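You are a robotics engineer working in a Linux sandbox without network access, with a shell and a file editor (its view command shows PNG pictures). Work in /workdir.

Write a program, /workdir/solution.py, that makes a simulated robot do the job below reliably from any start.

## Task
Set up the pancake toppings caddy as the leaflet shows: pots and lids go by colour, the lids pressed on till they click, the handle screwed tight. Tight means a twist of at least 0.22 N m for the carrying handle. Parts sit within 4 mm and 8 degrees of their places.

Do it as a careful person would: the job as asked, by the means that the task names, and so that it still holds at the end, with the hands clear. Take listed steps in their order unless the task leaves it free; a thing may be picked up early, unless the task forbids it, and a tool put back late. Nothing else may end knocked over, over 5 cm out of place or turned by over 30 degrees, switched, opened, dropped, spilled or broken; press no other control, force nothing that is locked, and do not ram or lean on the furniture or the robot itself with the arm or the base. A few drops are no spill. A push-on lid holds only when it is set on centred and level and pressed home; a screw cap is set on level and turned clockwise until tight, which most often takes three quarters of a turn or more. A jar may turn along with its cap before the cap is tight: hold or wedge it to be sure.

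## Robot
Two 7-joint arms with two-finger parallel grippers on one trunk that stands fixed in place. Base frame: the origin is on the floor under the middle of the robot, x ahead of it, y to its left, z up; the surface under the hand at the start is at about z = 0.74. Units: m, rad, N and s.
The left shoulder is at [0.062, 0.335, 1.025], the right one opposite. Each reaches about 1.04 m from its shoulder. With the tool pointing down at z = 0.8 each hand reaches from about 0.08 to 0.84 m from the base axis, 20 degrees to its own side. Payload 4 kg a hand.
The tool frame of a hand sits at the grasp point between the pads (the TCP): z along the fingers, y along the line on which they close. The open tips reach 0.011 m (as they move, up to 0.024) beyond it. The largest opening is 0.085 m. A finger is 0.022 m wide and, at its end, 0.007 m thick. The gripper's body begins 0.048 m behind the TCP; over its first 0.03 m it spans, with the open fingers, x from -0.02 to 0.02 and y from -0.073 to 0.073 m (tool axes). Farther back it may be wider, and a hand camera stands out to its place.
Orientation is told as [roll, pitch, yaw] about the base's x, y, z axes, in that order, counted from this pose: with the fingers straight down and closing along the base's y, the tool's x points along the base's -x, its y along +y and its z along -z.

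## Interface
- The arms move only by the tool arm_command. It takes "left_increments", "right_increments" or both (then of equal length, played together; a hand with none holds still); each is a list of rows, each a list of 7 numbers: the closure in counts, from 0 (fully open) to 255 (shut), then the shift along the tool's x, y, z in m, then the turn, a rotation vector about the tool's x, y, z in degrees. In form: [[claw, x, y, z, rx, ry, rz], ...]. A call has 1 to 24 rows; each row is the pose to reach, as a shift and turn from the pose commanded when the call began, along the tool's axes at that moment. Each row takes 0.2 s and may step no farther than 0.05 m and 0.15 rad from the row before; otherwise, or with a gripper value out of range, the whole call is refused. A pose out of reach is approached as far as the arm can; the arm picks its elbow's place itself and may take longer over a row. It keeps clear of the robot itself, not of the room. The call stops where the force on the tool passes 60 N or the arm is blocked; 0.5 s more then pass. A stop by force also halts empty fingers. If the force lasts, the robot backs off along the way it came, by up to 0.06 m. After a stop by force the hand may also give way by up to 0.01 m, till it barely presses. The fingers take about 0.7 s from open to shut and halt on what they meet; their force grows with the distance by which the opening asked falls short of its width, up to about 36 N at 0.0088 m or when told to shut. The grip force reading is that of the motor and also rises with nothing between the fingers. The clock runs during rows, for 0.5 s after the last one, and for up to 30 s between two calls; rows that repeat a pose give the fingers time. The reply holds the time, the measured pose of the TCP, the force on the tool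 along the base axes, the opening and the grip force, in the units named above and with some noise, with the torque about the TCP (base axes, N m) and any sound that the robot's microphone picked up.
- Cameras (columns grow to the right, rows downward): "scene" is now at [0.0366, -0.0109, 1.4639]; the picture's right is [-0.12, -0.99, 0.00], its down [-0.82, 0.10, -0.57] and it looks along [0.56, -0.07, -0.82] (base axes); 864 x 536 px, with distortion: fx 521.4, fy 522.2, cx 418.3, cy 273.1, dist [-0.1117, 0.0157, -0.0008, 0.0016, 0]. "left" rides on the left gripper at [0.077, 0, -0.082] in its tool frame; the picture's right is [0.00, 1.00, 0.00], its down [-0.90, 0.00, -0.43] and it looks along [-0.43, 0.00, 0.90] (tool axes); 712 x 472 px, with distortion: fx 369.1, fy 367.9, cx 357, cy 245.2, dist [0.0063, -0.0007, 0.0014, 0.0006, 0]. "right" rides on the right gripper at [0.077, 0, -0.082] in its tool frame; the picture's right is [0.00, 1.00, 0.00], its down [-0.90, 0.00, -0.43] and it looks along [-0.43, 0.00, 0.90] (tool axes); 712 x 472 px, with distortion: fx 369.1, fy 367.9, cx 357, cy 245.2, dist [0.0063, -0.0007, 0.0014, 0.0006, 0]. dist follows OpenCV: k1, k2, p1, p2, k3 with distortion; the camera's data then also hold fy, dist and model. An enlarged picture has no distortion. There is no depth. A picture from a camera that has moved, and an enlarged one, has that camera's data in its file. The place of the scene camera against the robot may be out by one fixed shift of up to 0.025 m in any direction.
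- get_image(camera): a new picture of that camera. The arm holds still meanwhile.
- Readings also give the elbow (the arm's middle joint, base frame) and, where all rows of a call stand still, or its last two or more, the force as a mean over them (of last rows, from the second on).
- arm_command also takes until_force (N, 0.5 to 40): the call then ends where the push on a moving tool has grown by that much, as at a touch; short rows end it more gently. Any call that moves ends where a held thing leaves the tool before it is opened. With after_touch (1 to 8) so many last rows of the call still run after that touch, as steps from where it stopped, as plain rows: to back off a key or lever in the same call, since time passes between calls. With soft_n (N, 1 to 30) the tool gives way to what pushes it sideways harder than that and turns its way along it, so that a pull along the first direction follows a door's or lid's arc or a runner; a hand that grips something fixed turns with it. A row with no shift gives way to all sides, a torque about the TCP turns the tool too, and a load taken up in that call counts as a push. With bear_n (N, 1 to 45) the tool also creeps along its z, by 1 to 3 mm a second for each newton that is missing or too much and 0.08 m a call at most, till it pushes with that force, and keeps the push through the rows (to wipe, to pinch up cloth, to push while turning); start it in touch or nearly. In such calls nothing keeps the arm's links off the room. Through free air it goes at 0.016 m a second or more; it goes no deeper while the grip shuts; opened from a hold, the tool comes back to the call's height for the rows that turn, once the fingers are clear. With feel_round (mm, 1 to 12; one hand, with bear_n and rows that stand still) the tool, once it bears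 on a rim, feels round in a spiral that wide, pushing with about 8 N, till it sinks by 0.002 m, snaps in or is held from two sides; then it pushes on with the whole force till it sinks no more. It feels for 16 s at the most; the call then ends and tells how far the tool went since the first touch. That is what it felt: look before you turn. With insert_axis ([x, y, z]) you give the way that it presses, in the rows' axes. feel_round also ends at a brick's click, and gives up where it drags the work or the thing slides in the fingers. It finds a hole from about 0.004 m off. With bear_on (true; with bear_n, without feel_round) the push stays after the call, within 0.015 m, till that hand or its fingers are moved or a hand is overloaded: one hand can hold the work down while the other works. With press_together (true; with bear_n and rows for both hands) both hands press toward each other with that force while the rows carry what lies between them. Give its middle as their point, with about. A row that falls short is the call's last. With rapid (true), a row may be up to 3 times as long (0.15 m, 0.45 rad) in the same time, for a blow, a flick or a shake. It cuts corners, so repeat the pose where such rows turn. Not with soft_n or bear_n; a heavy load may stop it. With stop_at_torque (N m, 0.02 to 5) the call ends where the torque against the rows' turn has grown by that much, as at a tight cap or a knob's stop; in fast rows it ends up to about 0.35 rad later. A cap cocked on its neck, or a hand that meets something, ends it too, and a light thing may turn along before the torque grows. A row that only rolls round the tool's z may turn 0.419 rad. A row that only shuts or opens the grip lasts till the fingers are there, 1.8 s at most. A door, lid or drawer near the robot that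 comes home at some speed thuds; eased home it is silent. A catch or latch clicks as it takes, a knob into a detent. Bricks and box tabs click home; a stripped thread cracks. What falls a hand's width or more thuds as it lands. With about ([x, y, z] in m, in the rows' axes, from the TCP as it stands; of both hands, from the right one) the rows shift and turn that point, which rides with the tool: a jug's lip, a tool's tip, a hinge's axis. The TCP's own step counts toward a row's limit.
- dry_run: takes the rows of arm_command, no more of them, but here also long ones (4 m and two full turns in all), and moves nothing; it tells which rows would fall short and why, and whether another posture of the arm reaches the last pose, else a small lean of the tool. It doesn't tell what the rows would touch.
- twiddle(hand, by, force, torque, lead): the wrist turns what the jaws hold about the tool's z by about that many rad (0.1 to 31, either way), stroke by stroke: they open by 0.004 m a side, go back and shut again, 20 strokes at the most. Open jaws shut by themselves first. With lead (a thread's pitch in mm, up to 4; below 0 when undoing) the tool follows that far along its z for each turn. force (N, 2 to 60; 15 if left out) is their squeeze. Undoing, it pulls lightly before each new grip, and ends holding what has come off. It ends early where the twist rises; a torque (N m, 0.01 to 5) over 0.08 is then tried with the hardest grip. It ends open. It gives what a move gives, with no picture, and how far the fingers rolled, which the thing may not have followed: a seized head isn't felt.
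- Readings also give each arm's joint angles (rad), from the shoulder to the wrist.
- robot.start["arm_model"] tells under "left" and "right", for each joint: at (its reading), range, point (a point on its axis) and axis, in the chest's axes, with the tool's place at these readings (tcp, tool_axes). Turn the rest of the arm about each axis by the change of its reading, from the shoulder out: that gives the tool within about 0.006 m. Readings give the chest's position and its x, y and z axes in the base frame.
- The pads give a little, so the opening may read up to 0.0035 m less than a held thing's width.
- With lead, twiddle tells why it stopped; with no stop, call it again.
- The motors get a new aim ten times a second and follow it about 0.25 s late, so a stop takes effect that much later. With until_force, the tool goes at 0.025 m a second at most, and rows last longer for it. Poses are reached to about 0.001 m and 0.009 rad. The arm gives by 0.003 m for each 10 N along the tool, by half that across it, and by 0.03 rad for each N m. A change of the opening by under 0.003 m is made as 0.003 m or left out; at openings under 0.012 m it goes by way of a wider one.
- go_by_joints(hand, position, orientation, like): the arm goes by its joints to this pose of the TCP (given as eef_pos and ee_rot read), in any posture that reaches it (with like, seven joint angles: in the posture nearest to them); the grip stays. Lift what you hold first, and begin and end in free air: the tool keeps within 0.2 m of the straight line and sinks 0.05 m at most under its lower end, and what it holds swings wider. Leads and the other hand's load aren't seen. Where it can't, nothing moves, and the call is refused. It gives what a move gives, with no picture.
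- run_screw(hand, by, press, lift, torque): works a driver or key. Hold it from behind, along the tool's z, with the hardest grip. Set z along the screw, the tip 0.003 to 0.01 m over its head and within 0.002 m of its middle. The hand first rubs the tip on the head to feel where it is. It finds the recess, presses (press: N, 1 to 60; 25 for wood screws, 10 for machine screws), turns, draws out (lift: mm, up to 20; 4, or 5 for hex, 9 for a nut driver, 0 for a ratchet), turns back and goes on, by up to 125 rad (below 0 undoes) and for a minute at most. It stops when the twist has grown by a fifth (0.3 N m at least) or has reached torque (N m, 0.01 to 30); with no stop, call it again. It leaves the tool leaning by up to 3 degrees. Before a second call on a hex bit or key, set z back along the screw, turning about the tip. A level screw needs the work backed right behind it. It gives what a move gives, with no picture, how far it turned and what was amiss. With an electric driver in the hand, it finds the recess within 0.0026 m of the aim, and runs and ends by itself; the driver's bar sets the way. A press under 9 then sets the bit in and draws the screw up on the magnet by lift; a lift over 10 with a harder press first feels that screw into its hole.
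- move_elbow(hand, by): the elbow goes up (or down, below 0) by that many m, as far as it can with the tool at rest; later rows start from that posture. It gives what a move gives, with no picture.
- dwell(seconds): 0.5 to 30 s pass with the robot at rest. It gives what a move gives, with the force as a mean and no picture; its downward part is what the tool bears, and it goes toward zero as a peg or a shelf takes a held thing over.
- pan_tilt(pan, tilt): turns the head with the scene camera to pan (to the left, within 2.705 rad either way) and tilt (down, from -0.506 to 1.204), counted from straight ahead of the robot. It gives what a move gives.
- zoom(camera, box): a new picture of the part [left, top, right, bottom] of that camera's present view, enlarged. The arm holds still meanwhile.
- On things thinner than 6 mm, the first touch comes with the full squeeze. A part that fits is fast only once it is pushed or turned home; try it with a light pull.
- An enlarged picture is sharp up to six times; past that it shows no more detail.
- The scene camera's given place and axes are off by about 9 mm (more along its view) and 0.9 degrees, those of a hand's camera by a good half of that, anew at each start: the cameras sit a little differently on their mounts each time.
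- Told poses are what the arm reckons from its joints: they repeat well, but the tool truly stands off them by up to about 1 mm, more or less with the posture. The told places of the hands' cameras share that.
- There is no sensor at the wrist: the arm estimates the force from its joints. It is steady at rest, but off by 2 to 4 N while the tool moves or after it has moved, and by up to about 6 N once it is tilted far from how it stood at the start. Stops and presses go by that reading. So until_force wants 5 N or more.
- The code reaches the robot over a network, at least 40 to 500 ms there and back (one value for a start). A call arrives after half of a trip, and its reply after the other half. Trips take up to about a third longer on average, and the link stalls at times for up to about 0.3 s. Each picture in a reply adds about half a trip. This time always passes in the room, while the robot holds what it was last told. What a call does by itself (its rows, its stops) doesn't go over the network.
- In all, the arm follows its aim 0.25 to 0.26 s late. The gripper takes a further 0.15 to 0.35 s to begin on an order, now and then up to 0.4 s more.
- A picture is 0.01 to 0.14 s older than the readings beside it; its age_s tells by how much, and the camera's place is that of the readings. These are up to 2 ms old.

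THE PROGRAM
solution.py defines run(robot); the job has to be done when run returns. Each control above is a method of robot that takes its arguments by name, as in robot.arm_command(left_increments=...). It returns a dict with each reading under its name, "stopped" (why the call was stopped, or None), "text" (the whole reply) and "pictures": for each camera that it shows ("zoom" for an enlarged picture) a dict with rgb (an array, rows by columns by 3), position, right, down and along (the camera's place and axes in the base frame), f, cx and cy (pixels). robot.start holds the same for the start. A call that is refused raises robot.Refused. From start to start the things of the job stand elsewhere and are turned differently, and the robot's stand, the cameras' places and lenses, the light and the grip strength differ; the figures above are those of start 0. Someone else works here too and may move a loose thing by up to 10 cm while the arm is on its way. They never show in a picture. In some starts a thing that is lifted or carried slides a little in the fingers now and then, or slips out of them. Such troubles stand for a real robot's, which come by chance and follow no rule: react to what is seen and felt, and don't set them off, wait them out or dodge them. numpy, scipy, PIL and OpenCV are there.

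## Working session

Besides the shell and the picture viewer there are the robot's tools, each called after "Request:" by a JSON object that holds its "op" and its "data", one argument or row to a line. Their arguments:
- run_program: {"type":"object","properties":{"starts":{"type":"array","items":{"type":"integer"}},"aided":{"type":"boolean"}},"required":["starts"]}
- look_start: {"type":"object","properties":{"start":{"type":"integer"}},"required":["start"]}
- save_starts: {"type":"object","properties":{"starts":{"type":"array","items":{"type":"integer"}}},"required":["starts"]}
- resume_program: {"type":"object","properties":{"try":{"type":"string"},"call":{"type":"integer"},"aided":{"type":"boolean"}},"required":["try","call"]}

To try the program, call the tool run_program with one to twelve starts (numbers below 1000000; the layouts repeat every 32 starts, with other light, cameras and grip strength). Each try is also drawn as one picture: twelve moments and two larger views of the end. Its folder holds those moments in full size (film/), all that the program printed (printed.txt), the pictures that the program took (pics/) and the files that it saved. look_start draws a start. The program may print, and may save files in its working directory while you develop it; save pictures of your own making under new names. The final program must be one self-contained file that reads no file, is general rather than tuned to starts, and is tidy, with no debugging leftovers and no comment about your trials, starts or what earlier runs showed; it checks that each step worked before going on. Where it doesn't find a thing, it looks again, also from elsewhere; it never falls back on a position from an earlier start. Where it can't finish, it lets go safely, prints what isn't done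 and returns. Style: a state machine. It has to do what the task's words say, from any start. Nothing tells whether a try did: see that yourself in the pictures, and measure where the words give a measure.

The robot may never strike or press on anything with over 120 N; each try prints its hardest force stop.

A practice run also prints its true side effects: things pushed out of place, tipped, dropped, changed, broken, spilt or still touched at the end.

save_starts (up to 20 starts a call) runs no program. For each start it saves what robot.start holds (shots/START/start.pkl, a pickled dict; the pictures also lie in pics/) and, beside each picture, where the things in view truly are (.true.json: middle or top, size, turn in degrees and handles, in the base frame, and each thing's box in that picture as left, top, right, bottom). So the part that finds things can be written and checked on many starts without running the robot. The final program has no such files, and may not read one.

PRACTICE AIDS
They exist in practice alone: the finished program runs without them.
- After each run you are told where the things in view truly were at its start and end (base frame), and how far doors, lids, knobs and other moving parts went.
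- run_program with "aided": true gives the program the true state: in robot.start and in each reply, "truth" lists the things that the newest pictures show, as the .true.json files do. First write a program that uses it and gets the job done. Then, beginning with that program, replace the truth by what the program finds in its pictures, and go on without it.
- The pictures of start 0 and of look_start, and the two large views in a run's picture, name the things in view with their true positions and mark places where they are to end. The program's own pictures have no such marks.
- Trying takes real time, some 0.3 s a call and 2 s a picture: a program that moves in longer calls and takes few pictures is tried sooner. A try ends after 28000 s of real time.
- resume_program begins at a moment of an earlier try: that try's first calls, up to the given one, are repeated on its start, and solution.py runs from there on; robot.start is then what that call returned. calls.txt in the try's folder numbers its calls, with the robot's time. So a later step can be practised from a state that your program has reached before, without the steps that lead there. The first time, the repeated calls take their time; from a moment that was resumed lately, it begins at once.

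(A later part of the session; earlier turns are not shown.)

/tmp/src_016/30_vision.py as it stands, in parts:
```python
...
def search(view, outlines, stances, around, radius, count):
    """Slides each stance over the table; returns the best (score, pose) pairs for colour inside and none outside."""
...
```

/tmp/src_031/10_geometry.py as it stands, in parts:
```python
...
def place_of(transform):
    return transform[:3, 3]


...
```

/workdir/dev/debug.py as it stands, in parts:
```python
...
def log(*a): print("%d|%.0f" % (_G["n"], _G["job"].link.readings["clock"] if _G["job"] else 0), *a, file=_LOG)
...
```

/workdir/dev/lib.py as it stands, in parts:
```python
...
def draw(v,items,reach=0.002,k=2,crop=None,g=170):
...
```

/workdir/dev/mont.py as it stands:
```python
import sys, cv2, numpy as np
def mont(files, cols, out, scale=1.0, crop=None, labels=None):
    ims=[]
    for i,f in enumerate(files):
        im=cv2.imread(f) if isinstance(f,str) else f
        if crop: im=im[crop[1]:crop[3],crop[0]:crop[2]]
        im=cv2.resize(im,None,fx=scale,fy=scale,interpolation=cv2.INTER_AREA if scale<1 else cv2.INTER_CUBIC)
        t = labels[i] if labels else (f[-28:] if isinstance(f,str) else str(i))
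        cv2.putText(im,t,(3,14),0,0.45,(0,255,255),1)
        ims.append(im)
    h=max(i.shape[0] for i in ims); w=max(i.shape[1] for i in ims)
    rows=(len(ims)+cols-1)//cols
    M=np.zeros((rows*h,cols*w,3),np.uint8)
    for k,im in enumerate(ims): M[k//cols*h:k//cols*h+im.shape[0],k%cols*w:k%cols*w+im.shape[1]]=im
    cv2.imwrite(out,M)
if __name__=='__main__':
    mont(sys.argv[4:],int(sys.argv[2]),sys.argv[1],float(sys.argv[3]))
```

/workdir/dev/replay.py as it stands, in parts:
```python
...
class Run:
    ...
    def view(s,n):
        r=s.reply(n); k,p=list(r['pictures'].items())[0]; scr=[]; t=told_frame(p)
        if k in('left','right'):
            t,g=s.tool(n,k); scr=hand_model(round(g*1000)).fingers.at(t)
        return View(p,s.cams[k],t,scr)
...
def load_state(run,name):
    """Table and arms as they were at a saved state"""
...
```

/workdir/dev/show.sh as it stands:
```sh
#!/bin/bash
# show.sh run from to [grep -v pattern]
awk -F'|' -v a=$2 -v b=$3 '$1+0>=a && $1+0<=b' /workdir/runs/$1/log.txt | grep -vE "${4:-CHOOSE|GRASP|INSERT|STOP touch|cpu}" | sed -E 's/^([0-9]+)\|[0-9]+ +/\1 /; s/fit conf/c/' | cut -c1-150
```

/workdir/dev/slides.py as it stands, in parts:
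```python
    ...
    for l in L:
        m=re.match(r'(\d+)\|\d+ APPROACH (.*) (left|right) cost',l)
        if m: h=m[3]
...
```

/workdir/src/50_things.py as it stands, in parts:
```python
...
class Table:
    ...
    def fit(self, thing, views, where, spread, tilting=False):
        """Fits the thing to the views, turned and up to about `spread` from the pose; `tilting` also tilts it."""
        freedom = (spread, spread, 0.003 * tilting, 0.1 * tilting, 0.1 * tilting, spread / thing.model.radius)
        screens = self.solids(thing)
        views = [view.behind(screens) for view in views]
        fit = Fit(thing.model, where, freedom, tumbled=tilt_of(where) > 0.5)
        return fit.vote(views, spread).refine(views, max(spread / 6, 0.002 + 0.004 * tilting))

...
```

```bash
cd /workdir; cat dev/t47.py; cat dev/replay.py; cat dev/lib.py; ls runs/031_start18/pics | head -5; dev/show.sh 031_start18 404 1105 "cand .*(lid|pot)|CHOOSE|cpu|GRASP|INSERT|STOP touch|c leaflet|c spoon rack|c deck|cand handle|SURVEY|RECOVER" | grep -i "handle" | head -60
```

```text
exec(open('/workdir/dev/replay.py').read())
R=Run(sys.argv[1]); a,b=int(sys.argv[2]),int(sys.argv[3])
ims=[cv2.resize(bgr(R.view(n)),(534,354)) for n in R.looks(a,b+1)]; print(R.looks(a,b+1))
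while len(ims)%3: ims.append(ims[0]*0)
cv2.imwrite('/tmp/a.png',np.vstack([np.hstack(ims[i:i+3]) for i in range(0,len(ims),3)]))
"""replay.py run_dir : exec helpers; load(run) -> calls list; view(run,n) -> View with the calibration of that run"""
exec(open('/workdir/dev/lib.py').read())
import re
class Run:
    def __init__(s,name):
        s.d='/workdir/runs/'+name; f=open(s.d+'/replies.pkl','rb'); s.start=pickle.load(f); s.calls=[None]
        while True:
            try: s.calls.append(pickle.load(f))
            except Exception: break
        s.log=open(s.d+'/log.txt').read(); m=re.findall(r'calib True \[([^\]]*)\]',s.log)[-3:]
        s.cams={}
        for i,k in enumerate(('left','right','scene')):
            p=dict(s.start['pictures'][k],rgb=cv2.imread(s.d+f'/pics/000_{k}.png')[...,::-1])
            s.cams[k]=Camera(p,told_frame(p) if i==2 else toolpose(s.start,k))
            if len(m)==3: s.cams[k].mount=from_step(np.array(m[i].split(),float)/1000)
        s.cams['zoom']=s.cams.get('scene')
        s.files=dict(zip(s.looks(),sorted((f for f in glob.glob(s.d+'/pics/*.png') if '/000_' not in f),key=lambda f:int(os.path.basename(f).split('_')[0]))))
    def reply(s,n):
        r=dict(s.calls[n][2]); r['pictures']={k:dict(p,rgb=cv2.imread(s.files[n])[...,::-1].copy()) for k,p in r['pictures'].items()}
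        return r
    def tool(s,n,h):
        while h+'_eef_pos' not in s.calls[n][2]: n-=1
        return toolpose(s.calls[n][2],h),s.calls[n][2][h+'_finger_gap']
    def view(s,n):
        r=s.reply(n); k,p=list(r['pictures'].items())[0]; scr=[]; t=told_frame(p)
        if k in('left','right'):
            t,g=s.tool(n,k); scr=hand_model(round(g*1000)).fingers.at(t)
        return View(p,s.cams[k],t,scr)
    def truth(s,n): return truth_of(s.calls[n][2].get('truth',[]))
    def looks(s,a=0,b=10**6): return [n for n in range(max(a,1),min(b,len(s.calls))) if s.calls[n][0] in('get_image','zoom')]

def load_state(run,name):
    """Table and arms as they were at a saved state"""
    st=pickle.load(open(f'/workdir/runs/{run}/state_{name}.pkl','rb')); t=Table()
    for th,(pl,done,_) in zip(t.things,st['things']):
        th.place=pl and Place(t.things[pl[0]] if pl[0] is not None else None,pl[1])
        if done is not None: th.done=done
    L=Link(FakeRobot(0)); arms=[Arm(L,n) for n in('left','right')]
    for a,s in zip(arms,st['shoulders']): a.shoulder=s; set_tool(a,a.home)
    return t,arms,(t.things[st['part']] if st['part'] else None)
import pickle,glob,json,sys,os
sys.path.insert(0,'/workdir/dev')
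from mont import mont
for _f in sorted(glob.glob('/workdir/src/*.py')): exec(compile(open(_f).read(),_f,'exec'))
from scipy.optimize import least_squares
np.set_printoptions(precision=4,suppress=True,linewidth=200)
def yaw_of(w): return bearing(w[:2,0])
def pic(r): return list(r['pictures'].values())[0]
def bgr(v,g=170): return np.clip(v.rgb*g,0,255).astype(np.uint8)[...,::-1].copy()
def draw(v,items,reach=0.002,k=2,crop=None,g=170):
    im=cv2.resize(bgr(v,g),None,fx=k,fy=k,interpolation=cv2.INTER_CUBIC); allp=[]
    for outlines,where in items:
        t=trace(v,outlines,where,reach); pp=v.project(moved(where,t.points)); allp+=list(pp)
        for a,b,f in zip(pp,t.pixels,t.found):
            if f: cv2.circle(im,tuple(((b+0.5)*k*16-8).astype(int)),16,(0,255,0),-1,cv2.LINE_AA,4)
            cv2.circle(im,tuple(((a+0.5)*k*16-8).astype(int)),12,(255,0,255) if f else (0,0,255),-1,cv2.LINE_AA,4)
    if crop and allp:
        lo=np.maximum(np.min(allp,0)-crop,0)*k; hi=(np.max(allp,0)+crop)*k; im=im[int(lo[1]):int(hi[1]),int(lo[0]):int(hi[0])]
    return im
def paramfit(make,x0,views,reaches=(0.004,0.002,0.001,0.001)):
    """make(x)->(outlines,where); coordinate fit by distance of found pixels to hulls"""
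    x=np.array(x0,float)
    for reach in reaches:
        ol,w=make(x); obs=[]
        for v in views:
            for i,o in enumerate(ol):
                if o.colour is None: continue
                sub=[p if j==i else p._replace(colour=None) for j,p in enumerate(ol)]
                t=trace(v,sub,w,reach); obs.append((v,i,t.pixels[t.found]))
        def res(x):
            ol,w=make(x); out=[]
            for v,i,px in obs:
                if len(px)==0: continue
                c,_=v.hull(moved(w,ol[i].points)); n,_=outward_normals(c)
                out.append((px@n.T-np.sum(c*n,1)).max(1)*apart(v.frame,w)/v.focal[0]*1000)
            return np.concatenate(out+[(x-np.array(x0))*30])
        s=least_squares(res,x,loss='cauchy',f_scale=reach*300,x_scale=0.001,diff_step=None,jac='3-point' if 0 else (lambda x: np.array([(res(x+e)-res(x-e))/2e-4 for e in np.eye(len(x))*1e-4]).T),max_nfev=8); x=s.x
    print('n',len(s.fun),'mad mm',np.median(np.abs(s.fun)))
    return x
def toolpose(r,h): return pose(r[h+'_eef_pos'],Rotation.from_euler('xyz',r[h+'_ee_rot']).as_matrix()@FINGERS_DOWN)
def rectify(v,where,lo,hi,z,res=0.00025,axes=(0,1,2),grid=0.01,g=170):
    xs=np.arange(lo[0],hi[0],res); ys=np.arange(hi[1],lo[1],-res); X,Y=np.meshgrid(xs,ys)
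    P=np.zeros(X.shape+(3,)); P[...,axes[0]]=X; P[...,axes[1]]=Y; P[...,axes[2]]=z
    px=v.project(moved(where,P)).astype(np.float32)
    im=np.clip(cv2.remap(v.rgb,px[...,0],px[...,1],cv2.INTER_CUBIC)*g,0,255).astype(np.uint8)[...,::-1].copy()
    if grid:
        o=im.copy()
        for x in np.arange(np.ceil(lo[0]/grid),hi[0]/grid)*grid:
            u=int(round((x-lo[0])/res)); cv2.line(o,(u,0),(u,len(ys)),(255,255,0),1); cv2.putText(im,f'{x*1000:.0f}',(u+1,len(ys)-3),0,0.35,(0,0,255),1)
        for y in np.arange(np.ceil(lo[1]/grid),hi[1]/grid)*grid:
            u=int(round((hi[1]-y)/res)); cv2.line(o,(0,u),(len(xs),u),(255,255,0),1); cv2.putText(im,f'{y*1000:.0f}',(0,u-1),0,0.35,(0,0,255),1)
        im=cv2.addWeighted(im,0.7,o,0.3,0)
    return im
NAMES={'red':'cranberry','green':'chives','yellow':'apple sauce','blue':'sour cream'}
def truth_of(lst):
    truth={}
    for t in lst: truth.setdefault(t['name'],[]).append(level(t['centre'][:2]+[t['foot_top_z'][0]],np.radians(t['yaw'])))
    return truth
def survey(s,calibrate=True):
    d=f'/workdir/runs/00{5 if 1<=s<=8 else 6}_start{s}'
    r=pickle.load(open(d+'/scene.pkl','rb')); p=pic(r); cam=Camera(p,told_frame(p)); v=View(p,cam,told_frame(p),[]); T=truth_of(r['truth'])
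    zp=json.load(open(d+'/pics/006_zoom.json')); zp['rgb']=cv2.imread(d+'/pics/006_zoom.png')[...,::-1]; z=View(zp,cam,told_frame(zp),[])
    if calibrate:
        th=[(LIDS[c],T[c+' pot lid'][0]) for c in NAMES if c+' pot lid' in T]+[(DECK,T['caddy deck'][0])]+[(ICE_PACK,w) for w in T['ice pack']]
        fits=[]
        for m,w in th:
            g=Fit(m,w,np.array([.03,.03,.001,0,0,.03*(not m.round)])).refine([v],.035)
            if g.support>0.5: f=Fit(m,w,np.zeros(6)); f.traces=g.traces; fits.append(f)
        adjust(fits,0.04,cam)
    return v,z,T
class FakeRobot:
    class Refused(Exception): pass
    def __init__(s,n): s.start=pickle.load(open(f'/workdir/shots/{n}/start.pkl','rb'))
def truth_table(s):
    """Table filled from truth (handle, leaflet from the pictures)"""
    v,z,T=survey(s); t=Table()
    t.put(t.cooler,T['marble cooler'][0]); t.put(t.deck,T['caddy deck'][0])
    sp=T['topping spoon']; r=sp[0].copy(); r[:3,3]=np.mean([place_of(w) for w in sp],0); r[2,3]=TABLE; t.put(t.rack,r)
    for p,w in zip(t.parts[:2],T['ice pack']): t.put(p,w)
    for p in t.parts:
        c=p.name.split()[0]
        if p.name.endswith('pot'): t.put(p,T[NAMES[c]+' pot'][0])
        if p.name.endswith('lid'): t.put(p,T[c+' pot lid'][0])
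    t.put(t.leaflet,t.candidates(t.leaflet,[v])[0].where)
    t.put(t.parts[3],pickle.load(open('/workdir/dev/handles.pkl','rb'))[s])
    return t,v,z,T

def set_tool(arm,tool,opening=None):
    r=arm.link.readings; r[arm.name+'_eef_pos']=place_of(tool).tolist(); r[arm.name+'_ee_rot']=Rotation.from_matrix(tool[:3,:3]@FINGERS_DOWN).as_euler('xyz').tolist()
    q=list(r[arm.name+'_joint angles']); q[6]=arm.posture(tool).twist; r[arm.name+'_joint angles']=q
    if opening is not None: r[arm.name+'_finger_gap']=opening
def desc(tool): return 'y%.0f/l%.0f'%(np.degrees(wrapped(yaw_and_lean(tool)[0])),np.degrees(lean_of(tool)))
000_left.json
000_left.png
000_right.json
000_right.png
000_scene.json
404 c handle 0.43/87 (0.0 -1.0 -0.0)0.4d 
404 TROUBLE the handle is not where it was
420 exam handle 0.2 (511.7 159.2) True (511.4 158.8 755.9) 
427 exam handle 0.06 (511.4 158.8) True (511.4 158.4 755.9) 
432 APPROACH handle left cost 11.4 w36 yaw -118 lean 27 final False from (511.4 158.4 755.9) to (510.0 160.0 740.0)
438 exam handle 0.06 (511.4 158.4) True (511.5 158.6 755.9) 
441 c handle 0.44/87 (0.1 -0.6 -0.0)0.5d 
441 TROUBLE the handle is not where it was
457 exam handle 0.2 (511.7 159.2) True (511.7 158.5 755.9) 
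464 exam handle 0.06 (511.7 158.5) True (511.3 158.4 755.9) 
469 APPROACH handle left cost 11.9 w36 yaw -118 lean 27 final False from (511.3 158.4 755.9) to (510.0 160.0 740.0)
475 exam handle 0.06 (511.3 158.4) True (511.6 158.6 755.9) 
478 c handle 0.38/87 (-0.3 -0.5 -0.0)0.8d 
478 TROUBLE the handle is not where it was
494 exam handle 0.2 (511.7 159.3) True (511.4 158.5 755.9) 
501 exam handle 0.06 (511.4 158.5) True (511.2 158.5 755.9) 
506 APPROACH handle left cost 12.4 w36 yaw -118 lean 27 final False from (511.2 158.5 755.9) to (510.0 160.0 740.0)
512 exam handle 0.06 (511.2 158.5) True (511.6 158.3 755.9) 
515 c handle 0.43/87 (-0.2 0.0 -0.0)0.9d 
515 TROUBLE the handle is not where it was
531 exam handle 0.2 (511.6 159.3) True (511.6 158.5 755.9) 
538 exam handle 0.06 (511.6 158.5) True (511.4 158.6 755.9) 
543 APPROACH handle left cost 12.9 w36 yaw -118 lean 27 final False from (511.4 158.6 755.9) to (510.0 160.0 740.0)
549 exam handle 0.06 (511.4 158.6) True (511.5 158.3 755.9) 
552 c handle 0.37/87 (-0.1 -0.1 -0.0)0.8d 
552 TROUBLE the handle is not where it was
568 exam handle 0.2 (511.7 159.2) True (511.4 158.4 755.9) 
575 exam handle 0.06 (511.4 158.4) True (511.4 158.6 755.9) 
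580 APPROACH handle left cost 13.4 w36 yaw -118 lean 27 final False from (511.4 158.6 755.9) to (510.0 160.0 740.0)
586 exam handle 0.06 (511.4 158.6) True (511.6 158.7 755.9) 
589 c handle 0.38/88 (0.0 -0.5 -0.0)0.6d 
589 TROUBLE the handle is not where it was
605 exam handle 0.2 (511.7 159.2) True (511.4 158.7 755.9) 
612 exam handle 0.06 (511.4 158.7) True (511.3 158.3 755.9) 
617 APPROACH handle left cost 13.9 w36 yaw -118 lean 27 final False from (511.3 158.3 755.9) to (510.0 160.0 740.0)
623 exam handle 0.06 (511.3 158.3) True (511.4 158.4 755.9) 
626 c handle 0.32/87 (0.2 -0.4 -0.0)0.6d 
626 TROUBLE the handle is not where it was
642 exam handle 0.2 (511.7 159.3) True (511.4 158.5 755.9) 
649 exam handle 0.06 (511.4 158.5) True (511.5 158.4 755.9) 
654 APPROACH handle left cost 14.3 w36 yaw 62 lean 0 final False from (511.5 158.4 755.9) to (478.3 160.0 751.7)
660 exam handle 0.06 (511.5 158.4) True (511.4 158.6 755.9) 
662 c handle 0.87/79 (0.6 0.1 -0.0)0.3d 
669 c handle 0.79/111 (-0.5 0.9 -0.0)0.8d 
669 c handle 0.79/190 (-0.3 -0.1 -0.0)0.2d 
672 CARRY handle held (0.1 0.0 0.9)0.0d gap 35.5
682 RELEASE handle at (-0.1 -0.6 -0.1)0.2d F[-0.1  0.4 -0.8]
685 APPROACH handle left cost 10.0 w36 yaw -180 lean 27 final False from (510.0 160.0 755.9) to (510.0 160.0 740.0)
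692 exam handle 0.06 (510.0 160.0) True (510.2 163.9 755.9) 
694 c handle 0.83/78 (-0.4 -0.3 -0.0)0.1d 
701 c handle 0.82/85 (-0.6 0.3 0.0)0.1d 
701 c handle 0.84/164 (0.1 -0.2 0.0)0.2d 
704 CARRY handle held (-1.0 0.0 0.5)0.0d gap 35.9
715 RELEASE handle at (0.2 -0.2 -1.0)0.5d F[-3.5  1.2  0.2]
718 APPROACH handle left cost 0.4 w36 yaw 165 lean 0 final True from (510.0 160.0 772.0) to (494.6 -21.1 813.5)
720 c handle 0.89/62 (0.2 -0.4 -0.0)0.9d 
727 c handle 0.93/104 (0.1 0.0 -0.0)4.3d 
727 c handle 0.93/167 (-0.0 0.0 -0.0)0.0d 
730 CARRY handle held (0.3 0.0 -0.0)0.0d gap 35.5
738 SCREW handle at (0.1 0.8 4.4)0.1d F[ 0.5  3.3 -0.1]
```

```bash
cd /workdir; dev/show.sh 031_start16 0 1105 "cand .*(lid|pot)|CHOOSE|cpu|GRASP|INSERT|STOP touch|c leaflet|c spoon rack|c deck|cand handle|SURVEY|RECOVER|hold|lean|calib| c |RELEASE|CARRY" | tail -n +12 | head -100
```

```text
31 cand spoon rack 0.06396007055186853 0.95/369@(712.4 459.3) 0.94/369@(712.4 459.4) 0.94/369@(712.4 459.3)
31 cand cooler None 0.80/388@(574.5 53.6) 0.79/388@(574.4 53.6) 0.79/388@(574.6 53.6)
32 cand cooler 0.07494998332221295 0.69/842@(575.8 53.2) 0.68/842@(575.8 53.2) 0.70/842@(575.8 53.2)
32 c ice pack 1.00/31 (0.6 -0.4 -0.0)0.1d 
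32 cand ice pack None 1.00/22@(735.6 20.5) 0.11/24@(753.2 17.9)
33 cand ice pack 0.04 1.00/102@(734.0 19.7) 0.17/107@(750.6 19.7)
48 c cooler 0.77/1864 (1.2 -0.2 0.0)0.0d 
50 c ice pack 0.98/189 (-0.8 0.5 0.0)0.2d 
57 c ice pack 0.90/155 (-0.2 -0.5 0.0)0.1d 
57 c ice pack 0.94/346 (0.1 0.4 0.0)0.0d 
62 c cooler 0.86/381 (0.1 0.1 0.0)0.2d 
73 c cooler 0.89/676 (-0.0 -0.2 0.0)0.3d 
74 PUSH ice pack 
76 c ice pack 0.88/119 (-1.2 0.4 -0.0)0.3d 
82 c leaflet 0.91/179 (1.6 0.7 0.0)0.4d 
82 c deck 0.89/182 (0.0 0.1 -0.0)0.0d 
82 c spoon rack 1.00/103 (1.3 1.2 -0.0)0.0d 
82 c cooler 0.78/349 (-3.0 0.7 0.0)0.2d 
82 cand ice pack None 1.00/27@(735.6 139.5) 0.38/30@(735.1 170.9)
83 cand ice pack 0.04 0.99/121@(733.5 139.4) 0.13/136@(732.6 167.2) 0.13/107@(734.3 114.4)
98 c cooler 0.78/1384 (3.0 -0.7 0.0)0.1d 
100 c ice pack 1.00/189 (1.5 0.5 0.0)0.1d 
107 c ice pack 0.91/157 (0.2 0.1 0.0)0.3d 
107 c ice pack 0.95/346 (-0.2 -0.1 0.0)0.2d 
112 c cooler 0.87/282 (-0.2 -0.2 -0.0)0.2d 
123 c cooler 0.87/492 (-0.0 0.1 0.0)0.2d 
128 c cooler 0.71/1326 (-0.0 0.3 0.0)0.0d 
130 c deck 1.00/463 (0.2 -0.4 -0.0)0.0d 
134 c deck 0.96/483 (0.1 0.2 0.0)0.0d 
134 c deck 0.98/945 (-0.0 -0.1 -0.0)0.0d 
139 fit stay cooler 0.00/0 (0.0 0.0 0.0)0.0d 
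140 fit meas cooler 0.55/237 (-0.7 -1.6 -0.0)1.2d 
161 exam handle 0.06 (664.2 237.1) True (665.1 237.2 755.9) 
163 c handle 0.63/87 (-0.6 0.5 -0.0)1.0d 
168 c handle 0.80/136 (0.4 -0.3 -0.0)0.5d 
168 c handle 0.75/223 (-0.0 -0.0 -0.0)0.0d 
190 c handle 0.88/59 (1.4 -2.2 -0.0)4.5d 
197 c handle 0.97/95 (-0.1 -0.2 -0.0)4.6d 
197 c handle 0.94/155 (0.0 0.1 -0.0)3.4d 
202 c deck 0.97/387 (0.2 0.2 0.0)0.1d 
210 SCREW handle at (0.3 -0.1 4.2)0.2d F[0.4 0.8 1.3]
211 twiddle 15.708 6 None [0.5764, 0.0534, 0.8839] [-0.21, 0.26, -0.07]
212 twiddle 2.653 3 the twist at the wrist rose to the torque asked for [0.578, 0.0536, 0.884] [-0.19, 0.24, -0.07]
219 c yellow pot 0.94/78 (-0.6 0.4 0.0)7.6d 
226 c yellow pot 0.81/122 (0.3 0.3 0.0)5.1d 
226 c yellow pot 0.90/200 (-0.1 -0.1 0.0)2.0d 
231 c deck 0.93/198 (0.3 0.0 0.0)0.0d 
244 c red pot 1.00/79 (-1.1 0.6 0.0)5.3d 
247 c red pot 0.75/115 (-0.7 0.3 0.0)1.9d 
247 c red pot 0.85/195 (0.3 -0.4 0.0)2.6d 
252 c deck 1.00/220 (-0.2 -0.0 0.0)0.1d 
265 c green pot 0.92/79 (1.9 1.9 0.0)5.2d 
272 c green pot 0.74/116 (-0.8 0.0 0.0)2.4d 
272 c green pot 0.82/195 (0.6 0.0 0.0)0.4d 
277 c deck 1.00/265 (0.0 0.3 0.0)0.0d 
290 c blue pot 1.00/79 (-0.7 0.6 0.0)7.3d 
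297 c blue pot 0.74/115 (-0.6 0.0 -0.0)0.0d 
297 c blue pot 0.83/194 (0.1 -0.1 -0.0)0.1d 
303 c deck 1.00/217 (0.1 -0.3 0.0)0.0d 
319 c red lid 0.96/79 (1.3 -0.0 -0.0)1.0d 
326 c red lid 1.00/72 (0.2 -0.3 0.0)5.4d 
326 c red lid 0.99/151 (-0.0 0.1 0.0)1.0d 
331 c deck 0.99/193 (-0.1 -0.3 -0.0)0.0d 
339 PRESS red lid at (1.0 -0.4 1.4)0.2d F[-0.9  2.3  0.4]
343 arm_command   snap 
349 c yellow lid 1.00/79 (1.0 0.1 0.0)1.5d 
356 c yellow lid 1.00/68 (-0.1 -0.3 0.0)1.2d 
356 c yellow lid 0.99/147 (0.1 0.2 0.0)0.5d 
361 c deck 0.85/266 (-0.3 -0.0 0.0)0.1d 
369 PRESS yellow lid at (-0.3 0.2 1.4)0.4d F[ 1.   2.1 -0.4]
373 arm_command   snap 
381 c green lid 0.96/81 (1.0 0.9 0.0)1.5d 
388 c green lid 1.00/74 (-0.2 -0.6 0.0)0.8d 
388 c green lid 0.98/155 (0.2 0.4 0.0)1.5d 
393 c deck 1.00/214 (0.4 0.3 0.0)0.0d 
401 PRESS green lid at (0.7 0.1 1.4)0.2d F[0.2 0.5 1.1]
405 arm_command   snap 
411 c blue lid 1.00/80 (-0.6 1.4 0.0)2.1d 
415 c blue lid 0.99/73 (0.1 0.2 0.0)3.8d 
415 c blue lid 0.99/153 (-0.1 -0.1 0.0)0.7d 
421 c deck 0.97/210 (0.0 0.0 0.0)0.1d 
425 PRESS blue lid at (-0.1 -0.1 1.5)0.3d F[ 2.  -1.3  3.2]
430 arm_command   snap 
438 c spoon rack 0.79/240 (0.5 -0.0 0.0)0.3d 
445 c spoon rack 0.85/184 (0.0 -0.4 0.0)0.1d 
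445 c spoon rack 0.81/424 (-0.0 0.3 0.0)0.0d 
450 c deck 0.88/161 (-0.4 -0.2 0.0)0.1d 
465 c deck 0.80/421 (0.3 -0.2 -0.0)0.0d 
465 spin True 2.1 true []
469 c spoon rack 0.81/280 (0.1 0.1 0.0)0.0d 
476 c spoon rack 0.84/190 (-0.3 0.2 0.0)0.1d 
476 c spoon rack 0.82/466 (0.2 -0.1 0.0)0.1d 
482 c deck 0.81/154 (-0.2 0.1 -0.0)0.1d 
484 arm_command STOP stopped in row 10 (left hand): the held thing left the tool; the commanded pose is now the measured one  
484 TROUBLE left arm: stopped in row 10 (left hand): the held thing left the tool; the commanded pose is now the measured one
488 c leaflet 0.89/179 (-0.0 0.0 0.0)0.0d 
488 c spoon rack 1.00/111 (-0.5 -0.2 -0.0)0.2d 
488 c deck 0.86/128 (0.4 1.0 -0.0)0.0d 
488 cand spoon None 1.00/22@(891.8 -462.0) 0.89/45@(461.3 261.7) 0.77/43@(976.7 -462.5)
495 exam spoon 0.2 (953.1 -461.9) False []
```

```bash
cd /workdir; dev/show.sh 031_start16 484 1105 "cand .*(lid|pot)|CHOOSE|cpu|GRASP|INSERT|STOP touch|c leaflet|c spoon rack|c deck|cand handle|SURVEY|RECOVER|hold|lean s|calib" | cut -c1-135| head -90
```

```text
484 arm_command STOP stopped in row 10 (left hand): the held thing left the tool; the commanded pose is now the measured one  
484 TROUBLE left arm: stopped in row 10 (left hand): the held thing left the tool; the commanded pose is now the measured one
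488 c leaflet 0.89/179 (-0.0 0.0 0.0)0.0d 
488 c spoon rack 1.00/111 (-0.5 -0.2 -0.0)0.2d 
488 c deck 0.86/128 (0.4 1.0 -0.0)0.0d 
488 cand spoon None 1.00/22@(891.8 -462.0) 0.89/45@(461.3 261.7) 0.77/43@(976.7 -462.5)
495 exam spoon 0.2 (953.1 -461.9) False []
495 cand spoon 0.2 0.60/294@(812.4 -465.0) 0.58/159@(885.5 -465.3) 0.65/325@(773.3 -465.2)
503 exam spoon 0.06 (873.6 -465.1) False []
503 c spoon 0.45/314 (0.0 0.5 -0.0)0.1d 
504 APPROACH spoon left cost 1.8 w11 yaw 100 lean 0 final True from (718.0 435.9 809.3) to (480.8 89.0 754.0)
508 c spoon rack 0.85/308 (0.5 0.5 0.0)0.2d 
515 c spoon rack 0.88/248 (-0.3 -0.5 0.0)0.0d 
515 c spoon rack 0.86/560 (0.1 0.2 0.0)0.1d 
518 CARRY spoon held (1.1 0.0 0.5)0.0d gap 10.9
520 c deck 0.85/156 (-0.2 -1.1 -0.0)0.0d 
528 RELEASE spoon at (0.3 0.1 -0.2)0.3d F[ 0.3  0.1 -1.7]
535 c deck 0.88/302 (-0.2 -0.1 -0.0)0.1d 
535 spin True 2.3 true []
536 APPROACH spoon left cost 2.0 w11 yaw 100 lean 0 final True from (727.2 386.8 809.3) to (483.6 10.1 754.0)
539 c spoon rack 0.77/298 (-0.0 0.4 0.0)0.0d 
545 c spoon rack 0.83/220 (0.0 -0.4 0.0)0.0d 
545 c spoon rack 0.79/517 (0.0 0.1 0.0)0.0d 
548 CARRY spoon held (0.0 0.0 -0.0)0.0d gap 10.9
551 c deck 0.96/154 (0.3 0.1 0.0)0.0d 
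559 RELEASE spoon at (-0.0 -1.0 0.3)0.4d F[1.  2.4 0.5]
566 c deck 0.94/288 (0.1 0.3 -0.0)0.1d 
566 spin True 1.3 true []
567 PUSH spoon 
571 c spoon 0.42/40 (-1.9 3.7 0.0)2.3d 
576 c leaflet 0.90/179 (0.0 -0.3 0.0)0.1d 
576 c spoon rack 1.00/118 (-0.4 -0.2 -0.0)0.2d 
576 c deck 0.88/128 (-0.0 1.1 0.0)0.1d 
576 cand spoon None 1.00/22@(892.3 -462.5) 0.84/45@(461.4 261.7) 0.77/48@(190.0 -462.1)
583 exam spoon 0.2 (953.6 -462.0) False []
583 cand spoon 0.2 0.55/155@(887.5 -464.8) 0.57/138@(894.1 -464.9) 0.56/170@(881.3 -465.0)
590 exam spoon 0.06 (948.8 -464.9) False []
590 c spoon 0.48/207 (0.3 0.0 0.0)0.1d 
591 PUSH spoon 
591 TROUBLE no grip gets it to its place
593 c leaflet 0.91/179 (-0.1 0.0 0.0)0.0d 
593 c spoon rack 1.00/119 (-0.0 -0.2 -0.0)0.1d 
593 c deck 0.89/130 (0.0 -0.3 0.0)0.1d 
593 cand spoon None 1.00/22@(892.9 -462.4) 0.87/45@(461.3 261.5) 0.77/43@(976.2 -463.5)
600 exam spoon 0.2 (954.2 -462.1) False []
600 cand spoon 0.2 0.61/135@(897.4 -464.9) 0.60/139@(893.4 -465.0) 0.60/118@(906.4 -464.9)
607 exam spoon 0.06 (958.7 -465.0) False []
607 c spoon 0.33/209 (-4.0 -1.9 0.0)0.0d 
614 exam spoon 0.2 (459.4 200.3) True (459.8 200.4 745.4) 
620 exam spoon 0.06 (459.8 200.4) True (459.7 200.7 745.4) 
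621 APPROACH spoon left cost 21.6 w11 yaw -92 lean 0 final False from (459.7 200.7 745.4) to (510.6 333.0 745.4)
627 exam spoon 0.06 (459.7 200.7) True (459.6 200.7 745.4) 
629 c spoon 0.94/114 (0.3 -0.3 -0.0)0.2d 
638 CARRY spoon held (-0.1 0.0 0.3)0.0d gap 10.9
648 RELEASE spoon at (-0.1 -0.0 -0.2)0.3d F[2.3 1.4 0.2]
651 APPROACH spoon left cost 14.4 w11 yaw 60 lean 43 final False from (480.0 280.0 745.4) to (727.2 386.5 748.0)
657 exam spoon 0.06 (480.0 280.0) True (481.7 278.9 745.4) 
662 c spoon rack 0.90/669 (0.6 -0.0 0.0)0.3d 
665 c spoon 0.74/107 (-0.1 0.2 -0.0)0.1d 
674 CARRY spoon held (0.5 0.0 0.6)0.0d gap 10.9
675 arm_command STOP stopped in row 6 (left hand): the held thing left the tool; the commanded pose is now the measured one  
675 TROUBLE left arm: stopped in row 6 (left hand): the held thing left the tool; the commanded pose is now the measured one
679 c leaflet 0.88/179 (0.2 0.3 0.0)0.1d 
679 c spoon rack 1.00/118 (-0.6 0.5 -0.0)0.2d 
679 c deck 0.92/130 (-0.1 0.3 0.0)0.0d 
679 cand spoon None 0.93/45@(481.3 388.5) 1.00/23@(891.2 -462.2) 0.74/43@(976.6 -462.2)
685 exam spoon 0.2 (459.2 331.4) True (460.7 332.5 745.4) 
691 exam spoon 0.06 (460.7 332.5) True (459.7 331.8 745.4) 
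692 APPROACH spoon left cost 14.9 w11 yaw 69 lean 31 final False from (459.7 331.8 745.4) to (727.1 387.0 748.0)
698 exam spoon 0.06 (459.7 331.8) True (459.8 331.7 745.4) 
703 c spoon rack 0.84/639 (0.9 -0.3 0.0)0.3d 
705 c spoon 0.84/109 (-0.2 0.1 -0.0)0.1d 
714 CARRY spoon held (0.4 0.0 -0.4)0.0d gap 9.7
715 arm_command STOP stopped in row 1 (left hand): the held thing left the tool; the commanded pose is now the measured one  
715 TROUBLE left arm: stopped in row 1 (left hand): the held thing left the tool; the commanded pose is now the measured one
720 c leaflet 0.91/179 (-0.0 -0.1 0.0)0.1d 
720 c spoon rack 1.00/118 (-0.9 -0.1 -0.0)0.3d 
720 c deck 0.90/130 (0.1 -0.0 0.0)0.0d 
720 cand spoon None 0.96/45@(479.2 384.3) 1.00/22@(893.3 -462.2) 0.84/43@(976.8 -463.1)
726 exam spoon 0.2 (457.6 327.0) True (458.6 328.3 745.4) 
732 exam spoon 0.06 (458.6 328.3) True (458.0 327.7 745.4) 
733 APPROACH spoon left cost 15.0 w11 yaw 69 lean 43 final False from (458.0 327.7 745.4) to (727.2 386.6 748.0)
739 exam spoon 0.06 (458.0 327.7) True (458.7 329.2 745.4) 
744 c spoon rack 0.84/642 (0.7 0.2 0.0)0.3d 
746 c spoon 0.67/110 (-0.2 -2.1 -0.0)0.4d 
755 CARRY spoon held (-0.2 0.0 -0.2)0.0d gap 10.9
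757 fit stay spoon rack 1.00/38 (-0.6 -0.2 0.0)0.0d 
767 arm_command     [0.0011, -0.0009, -0.0033] ches
770 RELEASE spoon at (0.2 -2.5 14.4)1.3d F[ 0.1  2.8 -0.5]
776 c spoon rack 0.78/629 (-0.3 -0.3 0.0)0.0d 
```

```bash
cd /workdir; cat > dev/t60.py <<'EOF'
exec(open('/workdir/dev/replay.py').read())
R=Run('031_start18')
t,arms,part=load_state('031_start18','331_recover')
ims=[]
v=R.view(331); f=t.fit(part,[v],part.where,0.008); print(f.support,f.share,f.matched)
ims.append(cv2.resize(draw(v,[(f.outlines,f.frame)],0.001,k=4,crop=30),(500,500)))
t,arms,part=load_state('031_start18','212_recover')
v=R.view(212); f=t.fit(part,[v],part.where,0.004); print(f.support,f.share,f.matched)
ims.append(cv2.resize(draw(v,[(f.outlines,f.frame)],0.001,k=1),(754,500)))
cv2.imwrite('/tmp/a.png',np.hstack(ims))
EOF
python3 dev/t60.py
```

```text
0.40229885057471265 0.40229885057471265 35
0.2454514309823305 0.5251798561151079 73
```

View /tmp/a.png

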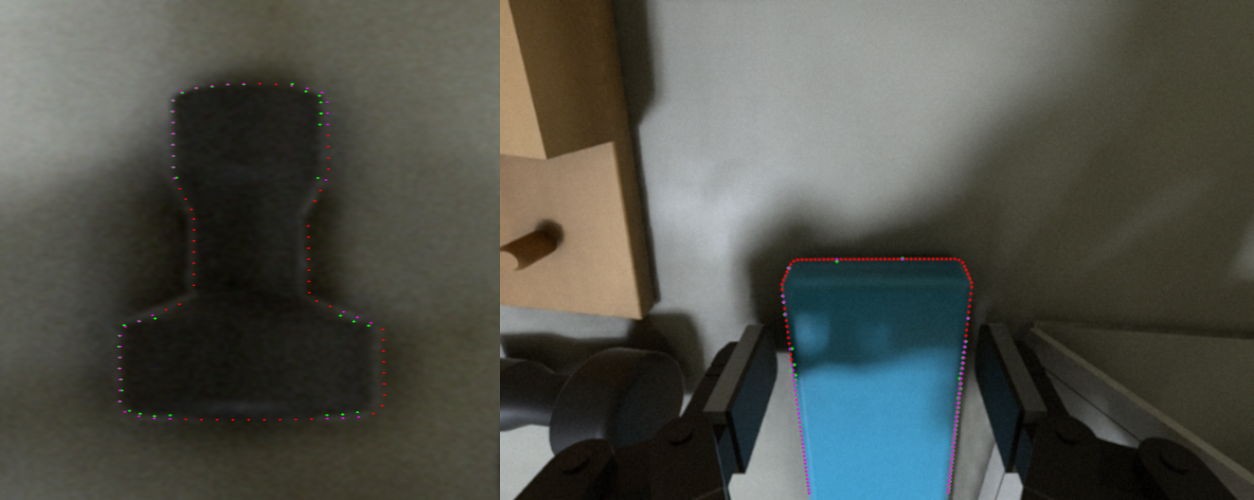

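```bash
cd /workdir; cat > dev/t61.py <<'EOF'
exec(open('/workdir/dev/replay.py').read())
R=Run('031_start18')
ims=[]
t,arms,part=load_state('031_start18','69_recover')
v=R.view(69); f=t.fit(t.cooler,[v],t.cooler.where,0.001); print(f.support,f.share,f.matched,place_of(f.where))
ims.append(draw(v,[(f.outlines,f.frame)],0.001,k=1.3))
t,arms,part=load_state('031_start18','82_choose')
v=R.view(98); f=t.fit(t.cooler,[v],t.cooler.where,0.004); print(f.support,f.share,f.matched,place_of(f.where))
ims.append(draw(v,[(f.outlines,f.frame)],0.001,k=1.3))
cv2.imwrite('/tmp/a.png',np.hstack(ims))
EOF
ls runs/031_start18/state_* | head -20 | tr '\n' ' '; python3 dev/t61.py
```

```text
runs/031_start18/state_1015_choose.pkl runs/031_start18/state_1046_choose.pkl runs/031_start18/state_1070_choose.pkl runs/031_start18/state_1101_choose.pkl runs/031_start18/state_116_recover.pkl runs/031_start18/state_130_choose.pkl runs/031_start18/state_161_choose.pkl runs/031_start18/state_172_recover.pkl runs/031_start18/state_198_choose.pkl runs/031_start18/state_212_recover.pkl runs/031_start18/state_238_choose.pkl runs/031_start18/state_268_choose.pkl runs/031_start18/state_295_choose.pkl runs/031_start18/state_322_choose.pkl runs/031_start18/state_331_recover.pkl runs/031_start18/state_357_choose.pkl runs/031_start18/state_367_recover.pkl runs/031_start18/state_394_choose.pkl runs/031_start18/state_404_recover.pkl runs/031_start18/state_42_choose.pkl 0.7141009055627425 0.7141009055627425 552 [ 0.4992 -0.0175  0.74  ]
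0.7345360824742269 0.7345360824742269 285 [ 0.5008 -0.02    0.74  ]
```

View /tmp/a.png

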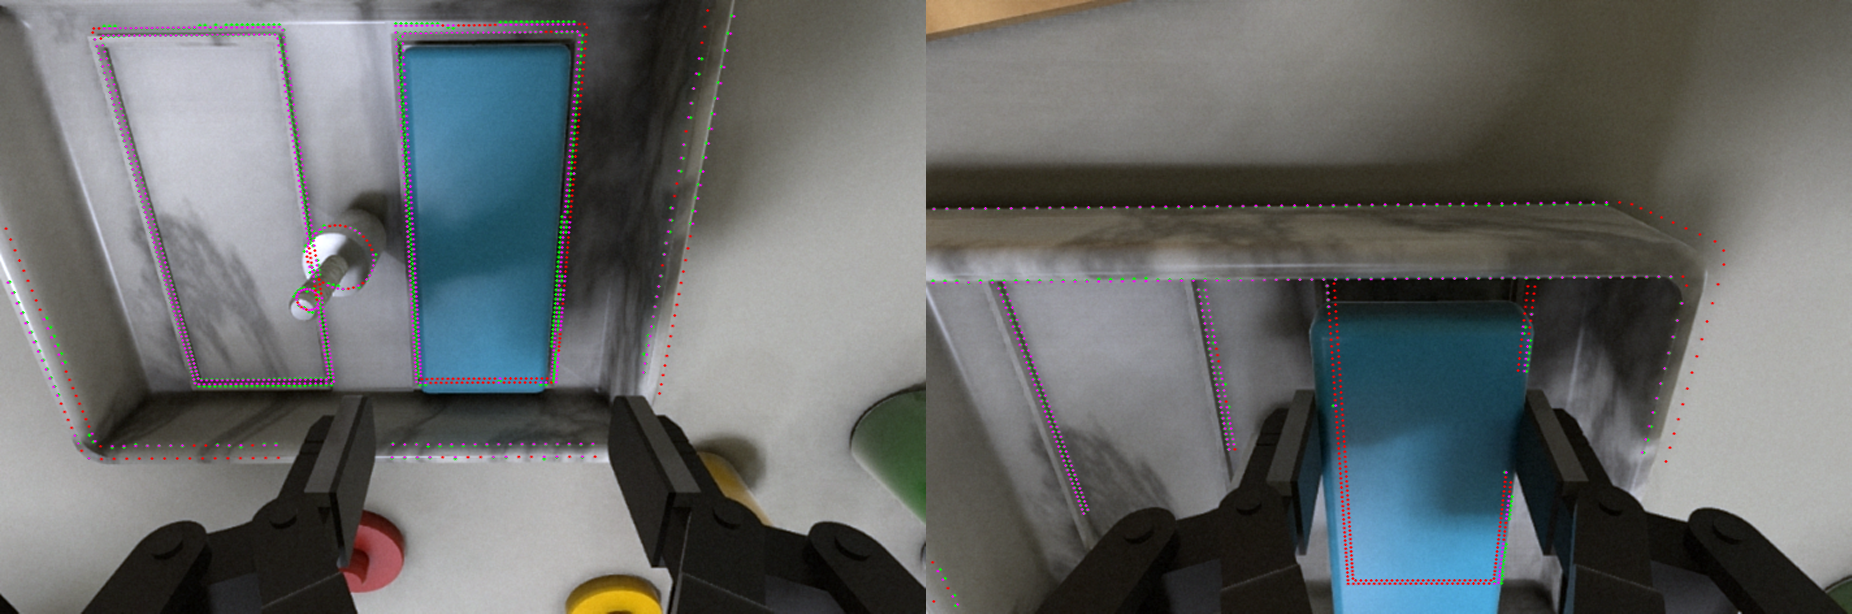

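```bash
cd /workdir; python3 - <<'EOF'
import re,glob,numpy as np
rows=[]
for f in sorted(glob.glob('runs/0[123]*/log.txt')):
    st=''
    for l in open(f):
        m=re.match(r'(\d+)\|\d+ ([A-Z]+) ',l)
        if m: st=m.group(2)
        m=re.search(r'^(\d+)\|.*fit conf cooler ([\d.]+)/(\d+) \(([-\d. ]+)\)([\d.]+)d ?(?:T\(([-\d. ]+)\))?',l)
        if m:
            d=np.array(m.group(4).split(),float); t=np.array(m.group(6).split(),float) if m.group(6) else None
            rows.append((f.split('/')[1],m.group(1),st,float(m.group(2)),int(m.group(3)),np.hypot(*d[:2]),None if t is None else np.hypot(*t[:2])))
for st in ('APPROACH','GRASP','CARRY','RELEASE','SURVEY'):
    r=[x for x in rows if x[2]==st]
    if not r: continue
    d=np.array([x[5] for x in r]); t=np.array([x[6] for x in r if x[6] is not None])
    print(st,len(r),'delta pct',np.percentile(d,[50,90,97,100]).round(1),'truth err',np.percentile(t,[50,90,97,100]).round(1) if len(t) else '')
for x in rows:
    if x[2] in('CARRY','RELEASE') and x[5]>1.5: print(x[:5],round(x[5],1),x[6] and round(x[6],1))
EOF
```

```text
APPROACH 114 delta pct [ 1.1  2.7  3.7 14. ] truth err [ 0.6  1.1  1.6 49.5]
GRASP 7 delta pct [0.8 0.9 1.  1.1] truth err [0.5 4.5 5.3 5.6]
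CARRY 159 delta pct [0.6 1.7 2.9 5.4] truth err [ 0.7  2.1  4.9 93.2]
RELEASE 138 delta pct [0.5 1.3 2.7 4. ] truth err [0.7 1.6 2.5 3. ]
SURVEY 113 delta pct [ 9.4 19.1 30.5 37.3] truth err [  1.7  21.4 923.5 923.7]
('012_start1', '94', 'CARRY', 0.55, 201) 4.3 3.7
('012_start1', '105', 'CARRY', 0.48, 197) 5.4 1.4
('012_start1', '107', 'CARRY', 0.57, 194) 1.8 0.4
('012_start1', '180', 'CARRY', 0.56, 199) 2.1 4.9
('012_start6', '60', 'CARRY', 0.58, 236) 3.1 3.1
('012_start6', '91', 'CARRY', 0.66, 183) 2.9 4.4
('012_start6', '93', 'CARRY', 0.62, 182) 2.7 6.9
('014_start6', '67', 'RELEASE', 0.86, 630) 1.5 1.5
('015_start15', '87', 'CARRY', 0.75, 277) 1.5 1.0
('015_start2', '125', 'RELEASE', 0.86, 509) 1.7 0.1
('015_start7', '96', 'RELEASE', 0.72, 362) 3.0 2.8
('016_start0', '68', 'RELEASE', 0.77, 630) 3.7 3.0
('018_start3', '98', 'RELEASE', 0.54, 405) 2.3 2.7
('018_start9', '103', 'RELEASE', 0.64, 433) 2.0 2.1
('019_start3', '102', 'RELEASE', 0.68, 411) 2.6 2.1
('022_start35', '76', 'CARRY', 0.61, 349) 2.5 0.8
('022_start35', '89', 'RELEASE', 0.77, 556) 2.2 1.9
('022_start39', '58', 'CARRY', 0.73, 278) 2.1 2.2
('022_start39', '69', 'RELEASE', 0.77, 444) 1.9 0.5
('023_start64', '72', 'CARRY', 0.32, 533) 2.0 93.2
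('023_start70', '110', 'CARRY', 0.76, 357) 2.9 2.3
('023_start70', '112', 'CARRY', 0.76, 268) 1.7 0.9
('023_start75', '138', 'CARRY', 0.84, 259) 1.6 1.8
('023_start79', '59', 'CARRY', 0.85, 286) 1.7 1.9
('023_start79', '70', 'RELEASE', 0.91, 586) 2.1 0.2
('026_start64', '69', 'RELEASE', 0.75, 675) 2.8 2.6
('026_start64', '101', 'CARRY', 0.66, 274) 2.1 3.0
('026_start64', '103', 'CARRY', 0.72, 267) 2.0 1.0
('028_start206', '138', 'CARRY', 0.87, 209) 2.2 1.6
('028_start206', '140', 'CARRY', 0.93, 204) 1.6 0.8
('031_start18', '69', 'RELEASE', 0.72, 774) 3.2 None
('031_start18', '98', 'CARRY', 0.85, 311) 4.1 None
('031_start18', '116', 'RELEASE', 0.81, 641) 4.0 None
('031_start18', '150', 'CARRY', 0.59, 515) 1.7 None
```

```bash
cd /workdir; python3 - <<'EOF'
import re,glob,numpy as np,collections
rows=collections.defaultdict(list)
for f in sorted(glob.glob('runs/02[3-9]*/log.txt')+glob.glob('runs/031*/log.txt')):
    st=''
    for l in open(f):
        m=re.match(r'(\d+)\|\d+ ([A-Z]+) ',l)
        if m: st=m.group(2)
        m=re.search(r'^(\d+)\|.*fit (conf|stay) ([a-z ]+) ([\d.]+)/(\d+) ',l)
        if m and int(m.group(5))>20: rows[(st,m.group(3).split()[-1])].append((float(m.group(4)),f.split('/')[1][:3]+'_'+f.split('start')[1].split('/')[0],m.group(1)))
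for k,r in sorted(rows.items()):
    s=np.array([x[0] for x in r])
    if len(r)>15: print(k,len(r),np.percentile(s,[1,5,20,50]).round(2),[f'{b}:{c}={a}' for a,b,c in sorted(r)[:4]])
EOF
grep -h TROUBLE runs/02[3-9]*/log.txt runs/031*/log.txt | sed -E 's/^[0-9|]+ TROUBLE //; s/row [0-9]+/row/; s/[0-9]+ mm/N mm/; s/(left|right)/X/g; s/(red|green|blue|yellow) //' | cut -c1-90 | sort | uniq -c | sort -rn
```

```text
('APPROACH', 'cooler') 97 [0.71 0.73 0.77 0.8 ] ['026_108:105=0.7', '023_70:131=0.71', '029_192:47=0.71', '031_16:128=0.71']
('APPROACH', 'deck') 37 [0.77 0.84 0.96 0.99] ['031_18:275=0.76', '023_77:109=0.8', '023_65:106=0.85', '028_205:154=0.85']
('APPROACH', 'handle') 73 [0.36 0.39 0.63 0.8 ] ['031_18:626=0.32', '031_18:552=0.37', '031_18:478=0.38', '031_18:589=0.38']
('APPROACH', 'lid') 105 [0.59 0.87 0.95 0.98] ['026_142:640=0.47', '026_142:675=0.59', '023_64:612=0.7', '031_18:937=0.76']
('APPROACH', 'pack') 61 [0.76 0.87 0.99 0.99] ['031_19:51=0.69', '031_18:205=0.81', '028_206:126=0.86', '023_76:115=0.87']
('APPROACH', 'pot') 113 [0.74 0.87 0.92 0.96] ['026_142:398=0.69', '026_142:432=0.73', '026_142:306=0.81', '026_64:329=0.81']
('APPROACH', 'rack') 116 [0.73 0.78 0.8  0.84] ['026_142:800=0.7', '029_192:125=0.73', '023_79:523=0.76', '031_20:423=0.76']
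('CARRY', 'cooler') 63 [0.49 0.72 0.8  0.85] ['023_64:72=0.32', '031_18:150=0.59', '026_64:101=0.66', '026_64:103=0.72']
('CARRY', 'deck') 339 [0.79 0.85 0.91 0.96] ['023_75:570=0.7', '023_72:358=0.77', '023_73:366=0.77', '026_142:720=0.79']
('GRASP', 'deck') 74 [0.86 0.87 0.94 0.98] ['023_77:112=0.85', '023_68:110=0.86', '031_18:278=0.86', '023_65:110=0.87']
('GRASP', 'handle') 128 [0.46 0.63 0.7  0.87] ['026_64:189=0.39', '026_64:189=0.44', '023_74:178=0.53', '023_74:178=0.58']
('GRASP', 'lid') 207 [0.76 0.88 0.95 0.99] ['031_17:333=0.0', '023_64:615=0.74', '023_64:615=0.76', '026_142:682=0.76']
('GRASP', 'pack') 116 [0.   0.72 0.91 0.98] ['023_75:84=0.0', '023_76:83=0.0', '028_203:83=0.0', '031_18:212=0.25']
('GRASP', 'pot') 224 [0.48 0.61 0.72 0.79] ['023_72:228=0.01', '026_108:197=0.01', '026_142:439=0.48', '023_70:285=0.49']
('GRASP', 'rack') 216 [0.71 0.77 0.81 0.86] ['026_142:807=0.69', '026_142:807=0.69', '028_131:490=0.71', '029_192:132=0.72']
('INSPECT', 'deck') 40 [0.82 0.85 0.89 0.94] ['023_64:580=0.8', '023_72:569=0.85', '023_75:622=0.85', '031_17:629=0.85']
('INSPECT', 'handle') 23 [0.62 0.67 0.74 0.83] ['023_77:527=0.61', '028_205:641=0.67', '031_17:625=0.71', '031_18:1105=0.72']
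('INSPECT', 'lid') 101 [0.44 0.53 0.6  0.7 ] ['023_64:580=0.34', '023_67:574=0.44', '026_142:870=0.44', '028_131:608=0.44']
('INSPECT', 'spoon') 88 [0.67 0.72 0.82 0.94] ['031_16:1062=0.63', '023_74:574=0.68', '023_72:569=0.69', '023_74:574=0.7']
('RELEASE', 'cooler') 56 [0.69 0.76 0.83 0.87] ['023_68:96=0.65', '031_18:69=0.72', '026_64:69=0.75', '023_73:101=0.77']
('RELEASE', 'deck') 103 [0.72 0.76 0.83 0.92] ['026_142:734=0.71', '023_64:486=0.72', '023_75:522=0.73', '026_108:480=0.74']
('SURVEY', 'cooler') 49 [0.14 0.23 0.63 0.74] ['023_64:29=0.12', '031_21:532=0.17', '031_21:475=0.22', '031_21:246=0.25']
('SURVEY', 'deck') 128 [0.74 0.78 0.82 0.88] ['026_64:287=0.73', '029_194:85=0.73', '023_64:587=0.75', '023_72:232=0.75']
('SURVEY', 'leaflet') 128 [0.41 0.54 0.86 0.89] ['027_96:93=0.19', '027_96:108=0.4', '027_131:229=0.43', '027_102:85=0.45']
('SURVEY', 'pack') 82 [0.76 0.78 0.91 0.97] ['023_75:101=0.74', '023_76:29=0.77', '031_18:33=0.77', '023_75:29=0.78']
('SURVEY', 'rack') 109 [0.96 0.97 0.99 0.99] ['026_131:28=0.36', '026_142:75=0.96', '031_16:843=0.96', '031_16:863=0.96']
     21 no grip gets it to its place
     20 the leaflet is nowhere to be seen
     11 X arm: stopped in row (X hand): the held thing X the tool; the commanded pose is now the m
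     10 practice drop
      9 the handle is not where it was
      9 the X hand finds no place to look from
      7 it is no longer between the fingers
      6 the spoon rack is nowhere to be seen
      6 it faces the wrong way
      5 it did not click
      4 it is not where it was
      4 X arm: the arm fell short
      3 it sits askew
      2 the fingers shut to N mm
      2 it stopped N mm above its place
      2 it slipped out of the fingers
      1 the lid is not where it was
      1 the fingers touched something on the way down
      1 it is no longer in its place
```

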